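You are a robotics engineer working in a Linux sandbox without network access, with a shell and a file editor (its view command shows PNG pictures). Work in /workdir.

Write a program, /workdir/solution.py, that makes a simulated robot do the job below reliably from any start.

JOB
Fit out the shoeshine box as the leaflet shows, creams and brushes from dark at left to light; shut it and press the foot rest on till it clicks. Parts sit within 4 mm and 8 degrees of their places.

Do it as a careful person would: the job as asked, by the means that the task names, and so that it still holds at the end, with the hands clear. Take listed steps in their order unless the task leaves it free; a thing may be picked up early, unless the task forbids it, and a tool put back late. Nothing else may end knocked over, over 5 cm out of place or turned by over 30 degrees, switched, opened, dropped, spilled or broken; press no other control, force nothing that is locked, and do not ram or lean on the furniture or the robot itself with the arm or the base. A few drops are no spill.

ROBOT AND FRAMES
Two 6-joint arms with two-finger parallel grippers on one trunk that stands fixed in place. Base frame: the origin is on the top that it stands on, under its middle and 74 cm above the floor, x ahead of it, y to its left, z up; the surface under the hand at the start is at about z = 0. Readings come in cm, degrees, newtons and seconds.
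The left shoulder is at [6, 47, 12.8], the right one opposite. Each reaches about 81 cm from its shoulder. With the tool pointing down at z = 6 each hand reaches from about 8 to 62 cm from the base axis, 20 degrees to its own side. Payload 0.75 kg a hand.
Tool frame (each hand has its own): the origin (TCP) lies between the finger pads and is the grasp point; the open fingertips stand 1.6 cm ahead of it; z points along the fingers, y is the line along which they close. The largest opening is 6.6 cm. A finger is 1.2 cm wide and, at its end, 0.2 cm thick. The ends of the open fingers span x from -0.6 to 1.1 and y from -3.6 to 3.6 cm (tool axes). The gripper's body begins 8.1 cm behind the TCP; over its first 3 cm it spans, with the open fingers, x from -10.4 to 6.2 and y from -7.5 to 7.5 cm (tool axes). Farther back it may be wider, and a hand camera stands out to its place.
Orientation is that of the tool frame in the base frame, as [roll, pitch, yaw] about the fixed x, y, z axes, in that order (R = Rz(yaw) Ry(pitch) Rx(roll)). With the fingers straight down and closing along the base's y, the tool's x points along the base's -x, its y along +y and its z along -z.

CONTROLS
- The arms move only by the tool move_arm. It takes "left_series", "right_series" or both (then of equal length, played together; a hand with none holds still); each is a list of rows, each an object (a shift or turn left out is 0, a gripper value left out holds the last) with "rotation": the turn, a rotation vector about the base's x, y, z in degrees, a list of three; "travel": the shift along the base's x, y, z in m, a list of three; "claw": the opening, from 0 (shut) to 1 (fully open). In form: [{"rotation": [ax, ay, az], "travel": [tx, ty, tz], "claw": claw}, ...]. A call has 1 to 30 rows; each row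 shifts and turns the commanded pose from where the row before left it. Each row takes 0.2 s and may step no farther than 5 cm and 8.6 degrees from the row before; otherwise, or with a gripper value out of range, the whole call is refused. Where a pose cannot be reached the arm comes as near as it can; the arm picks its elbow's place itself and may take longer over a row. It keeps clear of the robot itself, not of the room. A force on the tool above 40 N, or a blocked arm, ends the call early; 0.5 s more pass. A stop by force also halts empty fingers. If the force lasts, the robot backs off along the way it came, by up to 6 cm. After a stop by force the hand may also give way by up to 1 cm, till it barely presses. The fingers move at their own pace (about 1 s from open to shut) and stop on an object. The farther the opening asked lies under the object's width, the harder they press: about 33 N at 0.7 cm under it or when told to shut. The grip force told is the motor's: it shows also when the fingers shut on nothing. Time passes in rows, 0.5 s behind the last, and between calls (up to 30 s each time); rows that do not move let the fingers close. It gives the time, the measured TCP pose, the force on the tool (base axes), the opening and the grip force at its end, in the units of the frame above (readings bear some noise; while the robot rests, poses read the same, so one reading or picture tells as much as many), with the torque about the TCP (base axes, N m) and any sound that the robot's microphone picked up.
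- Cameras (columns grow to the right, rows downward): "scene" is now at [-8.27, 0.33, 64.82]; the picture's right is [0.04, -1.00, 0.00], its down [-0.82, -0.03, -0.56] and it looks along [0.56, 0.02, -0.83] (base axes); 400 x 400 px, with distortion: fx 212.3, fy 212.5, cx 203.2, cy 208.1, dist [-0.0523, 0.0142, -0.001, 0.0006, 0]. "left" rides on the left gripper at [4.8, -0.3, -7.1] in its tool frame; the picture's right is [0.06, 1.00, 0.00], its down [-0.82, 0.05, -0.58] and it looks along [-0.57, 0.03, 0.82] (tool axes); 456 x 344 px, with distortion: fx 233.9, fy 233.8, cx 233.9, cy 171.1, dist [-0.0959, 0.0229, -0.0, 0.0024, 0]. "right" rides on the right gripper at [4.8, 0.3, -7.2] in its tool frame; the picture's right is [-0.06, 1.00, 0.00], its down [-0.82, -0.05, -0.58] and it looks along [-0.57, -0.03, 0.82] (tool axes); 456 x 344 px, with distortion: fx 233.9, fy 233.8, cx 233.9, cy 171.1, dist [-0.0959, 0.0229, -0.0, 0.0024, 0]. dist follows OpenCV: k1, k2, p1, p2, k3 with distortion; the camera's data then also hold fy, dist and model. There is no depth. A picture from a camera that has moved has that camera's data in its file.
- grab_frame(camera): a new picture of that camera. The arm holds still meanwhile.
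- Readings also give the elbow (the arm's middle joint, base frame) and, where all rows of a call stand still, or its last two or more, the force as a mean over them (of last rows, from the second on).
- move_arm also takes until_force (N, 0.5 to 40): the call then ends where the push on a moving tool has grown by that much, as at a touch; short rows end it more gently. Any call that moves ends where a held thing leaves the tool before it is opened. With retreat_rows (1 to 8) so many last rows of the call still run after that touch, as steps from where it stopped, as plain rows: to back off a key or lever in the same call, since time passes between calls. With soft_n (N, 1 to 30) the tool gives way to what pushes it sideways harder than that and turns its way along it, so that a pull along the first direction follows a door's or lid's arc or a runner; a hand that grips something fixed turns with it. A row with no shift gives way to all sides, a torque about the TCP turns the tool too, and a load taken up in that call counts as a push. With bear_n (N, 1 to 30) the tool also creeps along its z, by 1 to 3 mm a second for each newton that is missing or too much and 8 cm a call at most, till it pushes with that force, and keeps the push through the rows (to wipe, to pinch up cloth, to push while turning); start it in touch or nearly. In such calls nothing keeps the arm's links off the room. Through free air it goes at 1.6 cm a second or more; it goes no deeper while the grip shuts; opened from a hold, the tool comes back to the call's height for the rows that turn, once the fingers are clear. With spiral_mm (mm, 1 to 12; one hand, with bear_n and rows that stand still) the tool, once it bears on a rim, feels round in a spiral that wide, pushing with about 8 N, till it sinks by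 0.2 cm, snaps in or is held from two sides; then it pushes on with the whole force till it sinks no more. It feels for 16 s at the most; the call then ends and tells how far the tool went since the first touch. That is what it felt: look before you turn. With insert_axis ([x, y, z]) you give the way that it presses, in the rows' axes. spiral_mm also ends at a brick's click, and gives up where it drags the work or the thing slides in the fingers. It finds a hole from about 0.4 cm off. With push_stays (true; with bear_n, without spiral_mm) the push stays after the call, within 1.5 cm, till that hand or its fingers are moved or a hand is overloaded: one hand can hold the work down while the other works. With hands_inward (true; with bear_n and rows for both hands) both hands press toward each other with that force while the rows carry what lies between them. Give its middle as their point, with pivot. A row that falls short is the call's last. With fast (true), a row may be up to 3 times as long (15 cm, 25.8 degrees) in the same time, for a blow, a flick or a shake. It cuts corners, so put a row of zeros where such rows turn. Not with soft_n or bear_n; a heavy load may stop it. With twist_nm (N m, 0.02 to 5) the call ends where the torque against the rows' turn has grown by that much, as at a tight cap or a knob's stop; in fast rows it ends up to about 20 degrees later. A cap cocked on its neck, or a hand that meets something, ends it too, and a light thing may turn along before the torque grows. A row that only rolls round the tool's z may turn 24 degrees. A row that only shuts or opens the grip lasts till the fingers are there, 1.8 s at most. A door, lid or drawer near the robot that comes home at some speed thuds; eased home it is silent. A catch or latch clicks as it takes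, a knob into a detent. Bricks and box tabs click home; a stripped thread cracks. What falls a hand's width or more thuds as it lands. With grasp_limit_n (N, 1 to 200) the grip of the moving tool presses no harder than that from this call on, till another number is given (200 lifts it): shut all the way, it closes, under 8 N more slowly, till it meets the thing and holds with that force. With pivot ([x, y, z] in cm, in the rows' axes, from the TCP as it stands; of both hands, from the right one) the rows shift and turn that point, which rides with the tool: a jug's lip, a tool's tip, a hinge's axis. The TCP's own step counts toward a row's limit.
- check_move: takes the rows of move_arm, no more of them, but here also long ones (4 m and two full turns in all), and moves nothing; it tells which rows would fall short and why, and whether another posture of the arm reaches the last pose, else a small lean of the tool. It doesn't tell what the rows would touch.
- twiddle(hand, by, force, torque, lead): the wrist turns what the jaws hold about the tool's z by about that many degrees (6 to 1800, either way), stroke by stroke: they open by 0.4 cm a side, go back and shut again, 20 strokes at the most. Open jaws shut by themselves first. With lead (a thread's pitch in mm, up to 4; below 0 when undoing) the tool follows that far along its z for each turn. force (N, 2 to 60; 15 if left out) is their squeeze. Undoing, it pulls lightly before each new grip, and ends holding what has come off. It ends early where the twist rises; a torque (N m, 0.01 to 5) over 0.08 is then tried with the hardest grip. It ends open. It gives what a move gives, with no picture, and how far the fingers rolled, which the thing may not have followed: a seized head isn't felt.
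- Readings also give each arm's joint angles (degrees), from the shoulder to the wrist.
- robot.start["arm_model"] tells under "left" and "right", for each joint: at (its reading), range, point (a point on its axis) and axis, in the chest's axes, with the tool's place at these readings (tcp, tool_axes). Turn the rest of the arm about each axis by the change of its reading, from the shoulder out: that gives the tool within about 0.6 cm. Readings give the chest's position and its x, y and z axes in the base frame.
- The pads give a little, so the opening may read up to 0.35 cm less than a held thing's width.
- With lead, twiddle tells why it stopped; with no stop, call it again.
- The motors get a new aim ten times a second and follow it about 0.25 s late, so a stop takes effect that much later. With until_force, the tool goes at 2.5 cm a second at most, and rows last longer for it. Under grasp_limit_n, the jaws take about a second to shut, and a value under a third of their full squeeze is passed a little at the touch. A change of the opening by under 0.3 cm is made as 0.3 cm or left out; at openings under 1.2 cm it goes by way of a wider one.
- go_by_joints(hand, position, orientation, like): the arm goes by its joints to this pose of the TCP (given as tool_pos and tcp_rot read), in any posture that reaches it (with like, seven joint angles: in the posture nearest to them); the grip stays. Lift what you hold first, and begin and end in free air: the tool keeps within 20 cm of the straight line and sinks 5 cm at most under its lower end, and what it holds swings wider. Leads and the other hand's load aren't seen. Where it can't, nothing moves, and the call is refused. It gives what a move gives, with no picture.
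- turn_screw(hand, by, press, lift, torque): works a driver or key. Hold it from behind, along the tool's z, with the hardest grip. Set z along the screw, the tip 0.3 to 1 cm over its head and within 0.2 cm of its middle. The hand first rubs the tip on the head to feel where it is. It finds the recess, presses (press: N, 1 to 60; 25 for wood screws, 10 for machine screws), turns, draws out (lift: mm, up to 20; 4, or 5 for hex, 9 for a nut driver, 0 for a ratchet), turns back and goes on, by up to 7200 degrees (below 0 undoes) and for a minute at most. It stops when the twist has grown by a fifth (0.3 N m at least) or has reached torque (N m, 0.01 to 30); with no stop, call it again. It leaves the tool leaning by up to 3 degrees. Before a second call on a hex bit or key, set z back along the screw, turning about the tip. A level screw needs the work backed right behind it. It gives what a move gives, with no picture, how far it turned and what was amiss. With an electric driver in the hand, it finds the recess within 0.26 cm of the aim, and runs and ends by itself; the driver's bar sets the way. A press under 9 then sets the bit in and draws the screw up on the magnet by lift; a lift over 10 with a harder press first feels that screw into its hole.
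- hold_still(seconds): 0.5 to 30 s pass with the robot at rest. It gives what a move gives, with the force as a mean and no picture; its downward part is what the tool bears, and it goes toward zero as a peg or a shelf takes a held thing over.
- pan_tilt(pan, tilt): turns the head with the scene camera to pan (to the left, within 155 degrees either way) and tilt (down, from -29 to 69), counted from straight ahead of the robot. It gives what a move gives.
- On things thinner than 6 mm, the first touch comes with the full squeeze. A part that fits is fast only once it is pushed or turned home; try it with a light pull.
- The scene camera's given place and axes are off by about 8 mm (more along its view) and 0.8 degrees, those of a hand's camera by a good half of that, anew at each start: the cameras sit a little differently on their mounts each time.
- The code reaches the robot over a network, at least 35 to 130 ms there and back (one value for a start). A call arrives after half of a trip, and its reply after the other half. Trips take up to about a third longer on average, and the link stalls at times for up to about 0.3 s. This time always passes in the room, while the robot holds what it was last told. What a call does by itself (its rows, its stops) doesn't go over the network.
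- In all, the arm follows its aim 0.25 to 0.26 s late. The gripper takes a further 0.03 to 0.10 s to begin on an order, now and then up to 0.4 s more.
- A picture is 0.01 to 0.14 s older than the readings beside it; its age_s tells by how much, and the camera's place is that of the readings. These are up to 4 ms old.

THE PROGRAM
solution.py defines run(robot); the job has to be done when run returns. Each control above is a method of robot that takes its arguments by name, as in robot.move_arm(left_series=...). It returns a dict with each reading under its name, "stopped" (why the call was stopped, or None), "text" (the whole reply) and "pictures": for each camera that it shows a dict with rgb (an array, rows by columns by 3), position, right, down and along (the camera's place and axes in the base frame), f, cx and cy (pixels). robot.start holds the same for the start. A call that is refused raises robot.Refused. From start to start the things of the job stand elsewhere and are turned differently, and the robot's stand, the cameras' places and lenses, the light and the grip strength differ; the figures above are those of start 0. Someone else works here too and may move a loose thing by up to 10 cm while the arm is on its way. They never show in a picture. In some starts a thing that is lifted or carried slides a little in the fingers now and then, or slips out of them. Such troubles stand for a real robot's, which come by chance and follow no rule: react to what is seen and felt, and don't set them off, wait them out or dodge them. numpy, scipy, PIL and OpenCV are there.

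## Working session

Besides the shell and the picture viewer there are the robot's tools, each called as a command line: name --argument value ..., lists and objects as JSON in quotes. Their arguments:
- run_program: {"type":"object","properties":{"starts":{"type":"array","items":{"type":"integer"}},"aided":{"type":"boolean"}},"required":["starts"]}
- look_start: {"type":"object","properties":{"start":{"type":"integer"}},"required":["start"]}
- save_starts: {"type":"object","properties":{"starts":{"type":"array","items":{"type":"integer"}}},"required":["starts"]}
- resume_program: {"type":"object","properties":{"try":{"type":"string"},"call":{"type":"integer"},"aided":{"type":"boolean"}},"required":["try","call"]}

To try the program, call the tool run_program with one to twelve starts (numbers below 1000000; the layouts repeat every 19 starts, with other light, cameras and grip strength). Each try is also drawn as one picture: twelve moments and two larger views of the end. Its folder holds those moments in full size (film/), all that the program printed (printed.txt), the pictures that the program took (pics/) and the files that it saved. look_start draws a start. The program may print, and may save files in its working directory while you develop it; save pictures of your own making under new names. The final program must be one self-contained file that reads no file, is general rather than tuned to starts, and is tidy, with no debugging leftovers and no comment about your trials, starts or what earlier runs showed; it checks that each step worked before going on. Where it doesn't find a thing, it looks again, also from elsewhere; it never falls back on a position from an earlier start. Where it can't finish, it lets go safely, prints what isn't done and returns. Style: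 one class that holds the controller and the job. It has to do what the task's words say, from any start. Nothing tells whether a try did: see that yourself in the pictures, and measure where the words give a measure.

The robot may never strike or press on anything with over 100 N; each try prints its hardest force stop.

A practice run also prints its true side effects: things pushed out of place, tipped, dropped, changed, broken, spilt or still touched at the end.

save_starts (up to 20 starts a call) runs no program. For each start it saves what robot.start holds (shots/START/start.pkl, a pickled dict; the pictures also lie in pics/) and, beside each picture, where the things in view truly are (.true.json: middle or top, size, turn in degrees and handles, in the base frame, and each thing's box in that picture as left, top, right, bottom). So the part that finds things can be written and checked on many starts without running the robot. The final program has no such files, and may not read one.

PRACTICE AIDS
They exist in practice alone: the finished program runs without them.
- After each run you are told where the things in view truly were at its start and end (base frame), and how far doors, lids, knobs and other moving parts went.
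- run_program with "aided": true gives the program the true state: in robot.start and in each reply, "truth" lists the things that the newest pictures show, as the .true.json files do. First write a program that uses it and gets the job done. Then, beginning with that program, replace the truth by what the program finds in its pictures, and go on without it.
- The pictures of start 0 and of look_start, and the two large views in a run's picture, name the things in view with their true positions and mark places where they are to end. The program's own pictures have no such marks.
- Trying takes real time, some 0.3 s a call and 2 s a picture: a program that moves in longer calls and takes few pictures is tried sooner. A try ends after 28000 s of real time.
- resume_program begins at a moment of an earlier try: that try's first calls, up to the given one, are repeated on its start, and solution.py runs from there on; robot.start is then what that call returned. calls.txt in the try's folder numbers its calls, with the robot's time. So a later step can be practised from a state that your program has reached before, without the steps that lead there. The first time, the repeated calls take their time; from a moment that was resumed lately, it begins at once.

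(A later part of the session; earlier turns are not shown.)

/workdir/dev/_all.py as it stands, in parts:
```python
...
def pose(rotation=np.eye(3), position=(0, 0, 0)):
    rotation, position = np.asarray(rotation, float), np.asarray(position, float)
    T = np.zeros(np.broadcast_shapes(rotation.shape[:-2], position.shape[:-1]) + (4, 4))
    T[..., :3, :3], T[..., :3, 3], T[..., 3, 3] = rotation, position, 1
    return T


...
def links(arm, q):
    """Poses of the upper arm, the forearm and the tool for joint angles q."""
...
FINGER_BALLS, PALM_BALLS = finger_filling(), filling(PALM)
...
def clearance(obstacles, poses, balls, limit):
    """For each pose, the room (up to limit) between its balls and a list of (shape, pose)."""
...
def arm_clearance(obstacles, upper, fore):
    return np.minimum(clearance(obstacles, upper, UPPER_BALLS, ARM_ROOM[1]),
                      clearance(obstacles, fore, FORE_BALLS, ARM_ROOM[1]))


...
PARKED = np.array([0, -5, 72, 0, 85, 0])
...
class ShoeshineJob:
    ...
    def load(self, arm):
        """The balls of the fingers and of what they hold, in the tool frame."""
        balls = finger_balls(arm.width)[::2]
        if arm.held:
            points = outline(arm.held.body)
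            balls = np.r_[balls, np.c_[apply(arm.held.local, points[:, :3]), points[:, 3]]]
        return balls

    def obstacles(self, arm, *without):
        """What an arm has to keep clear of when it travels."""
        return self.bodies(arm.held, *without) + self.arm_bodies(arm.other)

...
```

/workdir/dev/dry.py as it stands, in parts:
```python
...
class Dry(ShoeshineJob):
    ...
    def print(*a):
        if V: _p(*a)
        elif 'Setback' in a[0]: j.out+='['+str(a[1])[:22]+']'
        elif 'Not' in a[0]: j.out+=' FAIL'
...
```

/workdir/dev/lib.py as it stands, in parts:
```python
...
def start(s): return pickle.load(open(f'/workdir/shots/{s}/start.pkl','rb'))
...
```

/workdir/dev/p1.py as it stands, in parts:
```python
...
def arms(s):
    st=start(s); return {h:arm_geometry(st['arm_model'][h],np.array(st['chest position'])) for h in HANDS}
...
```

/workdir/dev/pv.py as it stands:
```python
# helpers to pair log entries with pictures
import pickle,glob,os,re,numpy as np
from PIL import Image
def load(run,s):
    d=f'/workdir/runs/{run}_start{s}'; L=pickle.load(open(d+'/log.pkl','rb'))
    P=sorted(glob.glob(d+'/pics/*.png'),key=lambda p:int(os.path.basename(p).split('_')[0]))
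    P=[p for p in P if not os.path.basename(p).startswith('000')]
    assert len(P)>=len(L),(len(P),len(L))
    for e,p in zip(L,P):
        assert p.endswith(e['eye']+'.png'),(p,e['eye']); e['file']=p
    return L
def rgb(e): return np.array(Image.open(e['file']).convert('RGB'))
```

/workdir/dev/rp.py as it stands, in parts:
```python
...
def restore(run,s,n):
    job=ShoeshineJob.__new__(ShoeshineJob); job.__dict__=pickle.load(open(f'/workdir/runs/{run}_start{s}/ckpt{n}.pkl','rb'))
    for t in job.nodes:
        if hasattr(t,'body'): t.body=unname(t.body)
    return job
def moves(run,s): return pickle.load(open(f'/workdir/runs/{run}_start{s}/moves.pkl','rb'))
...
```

View /workdir/pics/m.png

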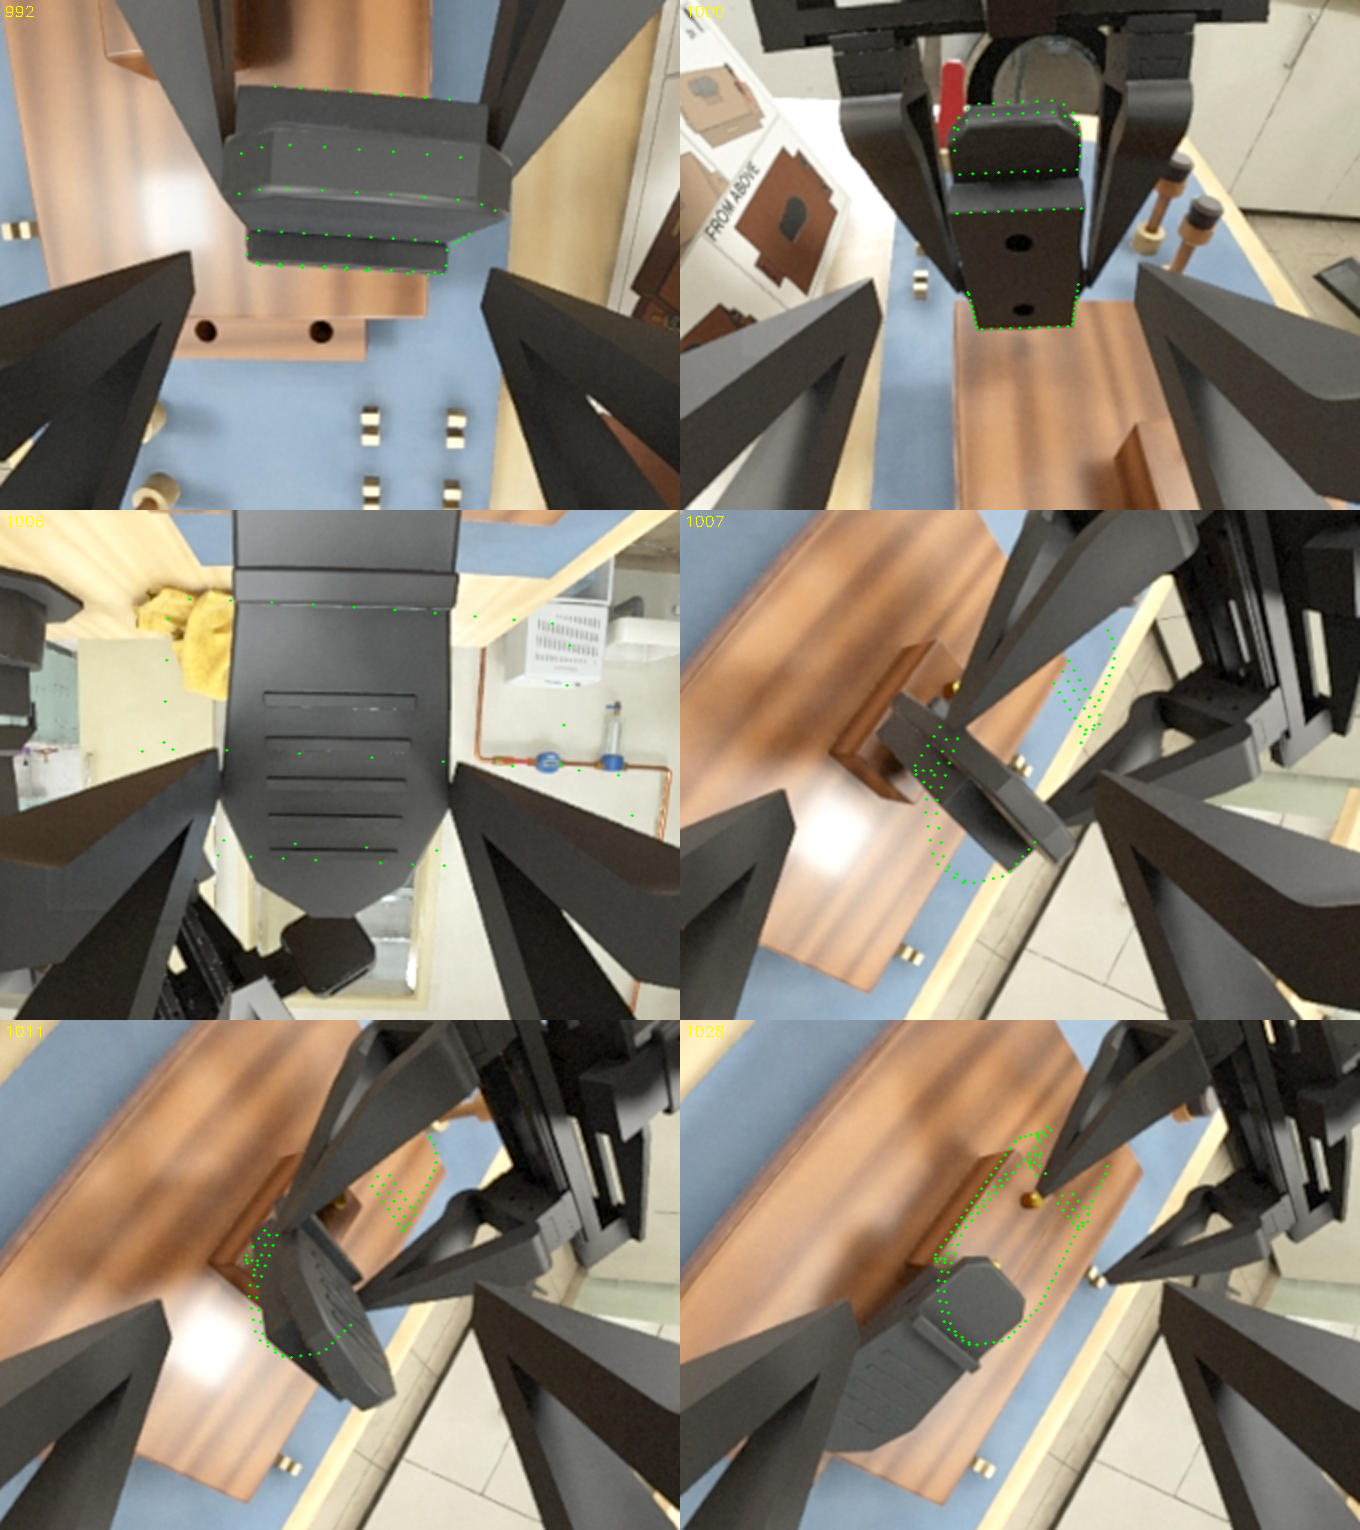

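```bash
cd /workdir/dev; python3 - <<'EOF'
exec(open('rp.py').read())
st=start(0); print(np.array(st['arm_model']['left']['range']))
job=restore('018',18,192); arm=job.arms[1]
print(arm.angles, arm.other.angles, arm.pose[:3,3])
goal = PARKED + np.clip(arm.angles, -60, 60) * (0, 0, 0, 0.5, 0, 1)
q=np.linspace(arm.angles,goal,10); u,f,t=links(arm,q); ob=job.obstacles(arm)
print(arm_clearance(ob,u,f),clearance(ob,t,PALM_BALLS,4),clearance(ob,t,job.load(arm),4))
for run,s,ns in (('018',19,(313,314,315)),('018',27,(445,446,447))):
    for m in moves(run,s):
        if ns[0]-3<=m[0]<=ns[-1]+3: print(s,m[0],m[1],m[2],m[3],m[7])
EOF
grep -A3 "^ *31[2-4] \|^ *44[56] " ../runs/018_start19/calls.txt | cut -c1-300 | head; grep "out of reach" ../runs/01[78]*/dev.txt | grep '!!' | cut -c1-230
```

```text
[[-175.  175.]
 [-104.   70.]
 [   0.    0.]
 [   2.  178.]
 [-175.  175.]
 [-105.  126.]
 [-175.  175.]]
[ 22.89  53.45  11.86  24.05 101.51  53.95] [-0.01 -4.05 71.85  5.72 85.04 22.53] [ 57.02 -16.79  20.51]
[3. 3. 3. 3. 3. 3. 3. 3. 3. 3.] [4. 4. 4. 4. 4. 4. 4. 4. 4. 4.] [4. 4. 4. 4. 4. 4. 4. 4. 4. 4.]
19 310 left [  1.37  -6.57  71.04 -33.02  84.47 -54.39] [  1.07  -5.37  72.   -32.84  84.77 -54.41] [ 0.13 -0.6  -0.46 -0.31 -0.08  0.2 ]
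19 311 right [ 54.99  38.41  45.76  13.1   67.45 -49.32] [ 51.42  44.66  35.53  16.33  77.52 -51.4 ] [ 3.74 -6.    6.   -3.37 -6.    2.26]
19 316 left [  1.21  -5.97  70.83 -27.35  84.76  -4.91] [  0.82  -4.79  71.92 -27.22  84.84  -4.75] [ 0.21 -0.58 -0.61 -0.27 -0.3   0.02]
19 317 right [33.86 32.72 64.28 -1.05 57.27 -5.14] [ 29.7   37.2   57.27   5.65  62.22 -11.99] [ 4.33 -5.07  6.   -6.   -4.75  6.  ]
19 318 right [34.8  36.37 71.04 -3.29 49.06 -2.13] [ 30.06  39.61  64.68   3.84  53.68 -10.1 ] [ 4.57 -3.83  5.87 -6.   -4.41  6.  ]
27 442 left [ 13.56  58.48  25.91 -48.1  102.51  81.19] [ 13.41  59.34  26.27 -47.59 102.76  81.42] [-0.02 -1.45  0.13 -0.37 -0.46 -0.05]
27 443 left [ -0.79  -7.6   73.48 -23.48  82.75  57.62] [ -0.43  -6.42  73.82 -23.63  82.92  58.1 ] [-0.18 -0.59 -0.83  0.01  0.04 -0.31]
27 448 left [-0.63 -6.73 71.57 -8.27 83.75  4.79] [-0.68 -5.56 72.8  -8.48 83.52  4.75] [-0.12 -0.58 -0.74  0.08  0.03 -0.14]
27 450 left [-24.93   4.31  90.02  -7.82  61.86 -26.73] [-24.55   4.77  90.04  -7.72  62.03 -26.38] [-0.2  -1.06 -0.51 -0.24  0.04 -0.18]
312 642.9 s grab_frame
313 645.0 s move_arm
314 647.9 s move_arm
315 652.6 s go_by_joints
316 654.8 s move_arm
317 658.7 s move_arm
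../runs/018_start19/dev.txt:  !! 127 move_arm None right hand out of reach, approached as far as the arm can: row 16 (row 16: the arm would meet the other arm; short by 0.6 cm and 2.0 degrees) [[-1.3, 3.1, -0.1], [-0.4, -0.9, 0.2]
../runs/018_start19/dev.txt:  !! 314 move_arm None left hand out of reach, approached as far as the arm can: row 11 (row 11: joint 6 at its end (1 is at the shoulder); short by 1.3 cm and 6.0 degrees) [[0.3, -0.2, 2.7], [-4.0, -5.
../runs/018_start27/dev.txt:  !! 446 move_arm None left hand out of reach, approached as far as the arm can: row 11 (row 11: joint 6 at its end (1 is at the shoulder); short by 0.7 cm and 2.0 degrees) [[0.8, 0.3, 2.0], [0.1, 0.4, 
```

```bash
cd /workdir; python3 - <<'EOF'
import re
for s,lo,hi in ((27,420,450),(19,196,228),(19,272,318)):
    L=[l.split() for l in open(f'runs/018_start{s}/calls.txt') if l[0].isdigit()]
    print(s,' '.join(f"{b[0]}:{b[3][:2]}{float(b[1])-float(a[1]):.1f}" for a,b in zip(L,L[1:]) if lo<=int(b[0])<=hi))
EOF
cd dev; python3 - <<'EOF'
exec(open('rp.py').read())
for run,s,lo,hi in (('018',27,418,446),('018',19,270,312)):
    for m in moves(run,s):
        if lo<=m[0]<=hi and m[1]=='left': print(s,m[0],m[1],m[2].round(),(m[2]-m[3]).round(1))
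EOF
grep anchor ../runs/018_start27/dev.txt ../runs/018_start19/dev.txt; ls ../runs/018_start27 | head -30; cat ../runs/018_start27/pics/4[2-4]*_left.json | head -40
```

```text
27 420:mo4.2 421:gr0.0 422:mo2.4 423:gr0.0 424:mo4.0 425:mo4.4 426:gr0.1 427:gr0.5 428:mo1.9 429:gr0.1 430:mo2.9 431:mo1.4 432:mo1.3 433:mo1.4 434:mo2.2 435:go4.3 436:mo3.6 437:gr0.1 438:mo3.7 439:mo3.9 440:gr0.0 441:gr0.5 442:mo6.3 443:mo3.4 444:gr0.0 445:mo1.9 446:mo2.9 447:go4.5 448:mo3.0 449:gr0.0 450:mo3.2
19 196:mo4.2 197:gr0.1 198:mo5.0 199:gr0.1 200:mo2.6 201:mo4.4 202:gr0.1 203:mo6.1 204:gr0.1 205:mo1.2 206:mo6.6 207:mo1.8 208:gr0.1 209:mo4.7 210:mo6.5 211:gr0.1 212:mo5.5 213:gr0.1 214:mo4.5 215:gr0.1 216:mo3.7 217:gr0.1 218:mo2.1 219:mo1.6 220:mo1.0 221:mo2.2 222:mo2.0 223:mo2.0 224:go2.9 225:mo2.2 226:go1.0 227:mo4.4 228:mo3.9
19 272:mo2.4 273:gr0.1 274:mo4.4 275:mo2.0 276:go4.5 277:mo5.4 278:mo3.8 279:gr0.1 280:mo7.4 281:mo0.8 282:gr0.0 283:mo6.9 284:mo1.8 285:gr0.0 286:mo1.8 287:gr0.1 288:mo1.7 289:mo1.2 290:mo1.0 291:mo2.2 292:gr0.1 293:mo7.2 294:mo0.8 295:mo5.5 296:gr0.0 297:mo2.3 298:mo5.4 299:gr0.1 300:mo3.2 301:gr0.0 302:mo2.0 303:mo1.4 304:mo1.2 305:mo1.0 306:mo1.1 307:mo1.1 308:mo2.2 309:gr0.1 310:mo5.3 311:mo2.9 312:gr0.1 313:mo2.1 314:mo2.9 315:go4.7 316:mo2.2 317:mo3.9 318:mo2.6
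27 420 left [-17.  11.  88.  11.  63.  -9.] [-0.2 -0.3 -0.4 -0.  -0.1  0.2]
27 422 left [-3.  9. 85. -9. 64. 13.] [ 0.2 -1.5 -1.2 -0.4  0.2  0.5]
27 425 left [ 14.  62.  36. -57.  95.  93.] [ 0.3 -0.9 -0.4 -0.6 -0.1 -0. ]
27 428 left [ 11.  55.  50. -57.  87.  96.] [-0.3 -1.6  0.3  0.2 -0.6  0.5]
27 430 left [  8.  57.  52. -57.  84.  97.] [-0.2  0.9  0.5  2.5 -0.5  0.9]
27 434 left [  9.  51.  52. -61.  86.  97.] [-0.1 -1.3  0.9 -0.6 -0.1  0.1]
27 436 left [ -1.  -7.  75. -29.  83.  58.] [-0.3 -1.3  0.1 -0.1 -0.4 -0.2]
27 439 left [ 14.  59.  35. -47.  97.  89.] [ 0.2 -0.6 -0.8 -0.4  0.   0. ]
27 442 left [ 14.  58.  26. -48. 103.  81.] [ 0.2 -0.9 -0.4 -0.5 -0.2 -0.2]
27 443 left [ -1.  -8.  73. -23.  83.  58.] [-0.4 -1.2 -0.3  0.1 -0.2 -0.5]
19 272 left [ -36.   30.   87. -106.   44.  -58.] [-0.3 -0.5 -0.2 -0.1  0.  -0.2]
19 275 left [ -36.   40.   75. -137.   70.  -37.] [-0.2 -0.5 -1.3 -0.2  0.5  0.5]
19 277 left [  1.  -5.  70. -33.  86. -37.] [ 0.3 -0.9 -1.2 -0.3  0.2  0. ]
19 284 left [ -36.   13.  136. -170.   80.  -73.] [-0.3 -0.2  0.  -0.2  0.5 -0.3]
19 286 left [ -38.   15.  129. -171.   76.  -73.] [-0.2 -0.4 -0.9  0.2  0.4 -0.4]
19 288 left [ -39.   16.  123. -171.   71.  -74.] [-0.3 -0.3 -1.1  0.1  0.2 -0.5]
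19 295 left [-23.  34.  81. -84.  87. -53.] [ 0.3 -0.4 -1.  -0.4  0.3  0.2]
19 308 left [-16.  33.  78. -81.  93. -54.] [ 0.4 -1.8 -0.7 -0.2  0.2 -0.3]
19 310 left [  1.  -7.  71. -33.  84. -54.] [ 0.3 -1.2 -1.  -0.2 -0.3  0. ]
../runs/018_start27/dev.txt: anchor 3 left [-0.49 -0.34 -0.09  0.4  -0.22 -0.39] [-0.52 -0.03 -0.04  0.97  0.02 -0.38]
../runs/018_start27/dev.txt: anchor 6 right [ 0.35 -0.3  -0.28 -0.15 -0.11  0.31] [ 0.95 -0.37  1.05 -1.88 -1.08  1.08]
../runs/018_start27/dev.txt: anchor 416 left [ 0.04 -1.4  -0.86 -0.39  0.04  0.08] [ 0.01 -1.48 -0.77 -0.69  0.07  0.08]
../runs/018_start27/dev.txt: anchor 435 left [ 0.32 -0.55 -0.74 -0.34  0.23 -0.07] [-0.06 -0.74  1.39 -0.71 -0.28  0.23]
../runs/018_start27/dev.txt: anchor 447 left [ 0.25 -1.75 -1.06 -0.16  0.17  0.18] [-0.18 -0.59 -0.83  0.01  0.04 -0.31]
../runs/018_start19/dev.txt: anchor 3 left [-0.42 -0.55 -0.13  0.2  -0.05 -0.39] [-0.39 -0.5   0.38  0.88 -0.13 -0.6 ]
../runs/018_start19/dev.txt: anchor 6 right [ 0.61 -0.28  0.04 -0.44 -0.32  0.67] [ 1.05 -0.19  1.3  -1.95 -1.3   1.17]
../runs/018_start19/dev.txt: anchor 130 right [-0.48 -1.13 -1.12  0.38 -0.04 -0.49] [-0.53 -1.19 -1.29  0.39  0.17 -0.58]
../runs/018_start19/dev.txt:   at take_in < anchor < travel < park < recover < work
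../runs/018_start19/dev.txt: anchor 226 left [-0.29 -0.76 -0.27 -0.13  0.37  0.  ] [-0.1  -0.79  0.65 -0.44  0.23  0.37]
../runs/018_start19/dev.txt: anchor 276 left [ 0.31 -0.52 -1.06 -0.14  0.36  0.34] [-0.2   0.05 -0.77 -0.33  0.69  0.72]
../runs/018_start19/dev.txt: anchor 315 left [ 0.29 -0.19 -1.24 -0.57  0.21 -0.22] [ 0.13 -0.6  -0.46 -0.31 -0.08  0.2 ]
calls.txt
ckpt169.pkl
ckpt176.pkl
ckpt213.pkl
ckpt217.pkl
ckpt224.pkl
ckpt273.pkl
ckpt31.pkl
ckpt347.pkl
ckpt374.pkl
ckpt404.pkl
ckpt415.pkl
ckpt423.pkl
ckpt433.pkl
ckpt437.pkl
ckpt441.pkl
ckpt446.pkl
ckpt451.pkl
ckpt455.pkl
ckpt462.pkl
ckpt466.pkl
ckpt470.pkl
ckpt474.pkl
ckpt87.pkl
dev.txt
film
film.png
log.pkl
moves.pkl
pics
{"position": [49.07, 22.79, 20.02], "right": [-0.9782, 0.2075, 0.0078], "down": [0.2015, 0.9396, 0.2768], "along": [0.0501, 0.2723, -0.9609], "f": 233.9, "cx": 233.9, "cy": 171.1, "fy": 233.8, "dist": [-0.0959, 0.0229, -0.0, 0.0024, 0], "model": "radial", "age_s": 0.046}{"position": [49.38, 21.86, 16.73], "right": [-0.98, 0.199, 0.0042], "down": [0.1919, 0.9389, 0.2859], "along": [0.053, 0.2809, -0.9583], "f": 233.9, "cx": 233.9, "cy": 171.1, "fy": 233.8, "dist": [-0.0959, 0.0229, -0.0, 0.0024, 0], "model": "radial", "age_s": 0.014}{"position": [48.66, 20.79, 16.94], "right": [-0.9739, 0.2252, 0.0299], "down": [0.2247, 0.9349, 0.2747], "along": [0.0339, 0.2742, -0.961], "f": 233.9, "cx": 233.9, "cy": 171.1, "fy": 233.8, "dist": [-0.0959, 0.0229, -0.0, 0.0024, 0], "model": "radial", "age_s": 0.016}{"position": [43.67, 7.78, 24.54], "right": [0.3252, -0.9436, 0.0618], "down": [-0.9254, -0.304, 0.2263], "along": [-0.1948, -0.1308, -0.9721], "f": 233.9, "cx": 233.9, "cy": 171.1, "fy": 233.8, "dist": [-0.0959, 0.0229, -0.0, 0.0024, 0], "model": "radial", "age_s": 0.023}{"position": [44.17, 8.05, 19.53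], "right": [0.3267, -0.944, 0.0462], "down": [-0.9114, -0.3018, 0.2797], "along": [-0.2501, -0.1335, -0.959], "f": 233.9, "cx": 233.9, "cy": 171.1, "fy": 233.8, "dist": [-0.0959, 0.0229, -0.0, 0.0024, 0], "model": "radial", "age_s": 0.019}{"position": [44.08, 8.33, 16.75], "right": [0.3309, -0.9415, 0.0639], "down": [-0.91, -0.3004, 0.286], "along": [-0.2501, -0.1527, -0.9561], "f": 233.9, "cx": 233.9, "cy": 171.1, "fy": 233.8, "dist": [-0.0959, 0.0229, -0.0, 0.0024, 0], "model": "radial", "age_s": 0.027}{"position": [44.09, 8.36, 24.07], "right": [0.3313, -0.9412, 0.066], "down": [-0.9109, -0.3009, 0.2824], "along": [-0.2459, -0.1536, -0.9571], "f": 233.9, "cx": 233.9, "cy": 171.1, "fy": 233.8, "dist": [-0.0959, 0.0229, -0.0, 0.0024, 0], "model": "radial", "age_s": 0.045}
```

```bash
cd /workdir && wc -l src/* && cat build.sh
```

```text
   132 src/a_geo.py
   246 src/b_model.py
   211 src/c_vision.py
   191 src/d_find.py
   239 src/e_plan.py
   417 src/f_job.py
   166 src/g_move.py
   486 src/h_skill.py
    95 src/z_dev.py
  2183 total
#!/bin/bash
# build.sh [dev 'CKPT=None;LAST=13;SKIP=()']
cd /workdir; cat src/[a-y]_*.py > solution.py
if [ "$1" = dev ]; then echo "CKPT=None;RECOVER=False;LAST=13;SKIP=();$2" >> solution.py; cat src/z_dev.py >> solution.py; fi
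python3 -m py_compile solution.py && wc -l solution.py
```

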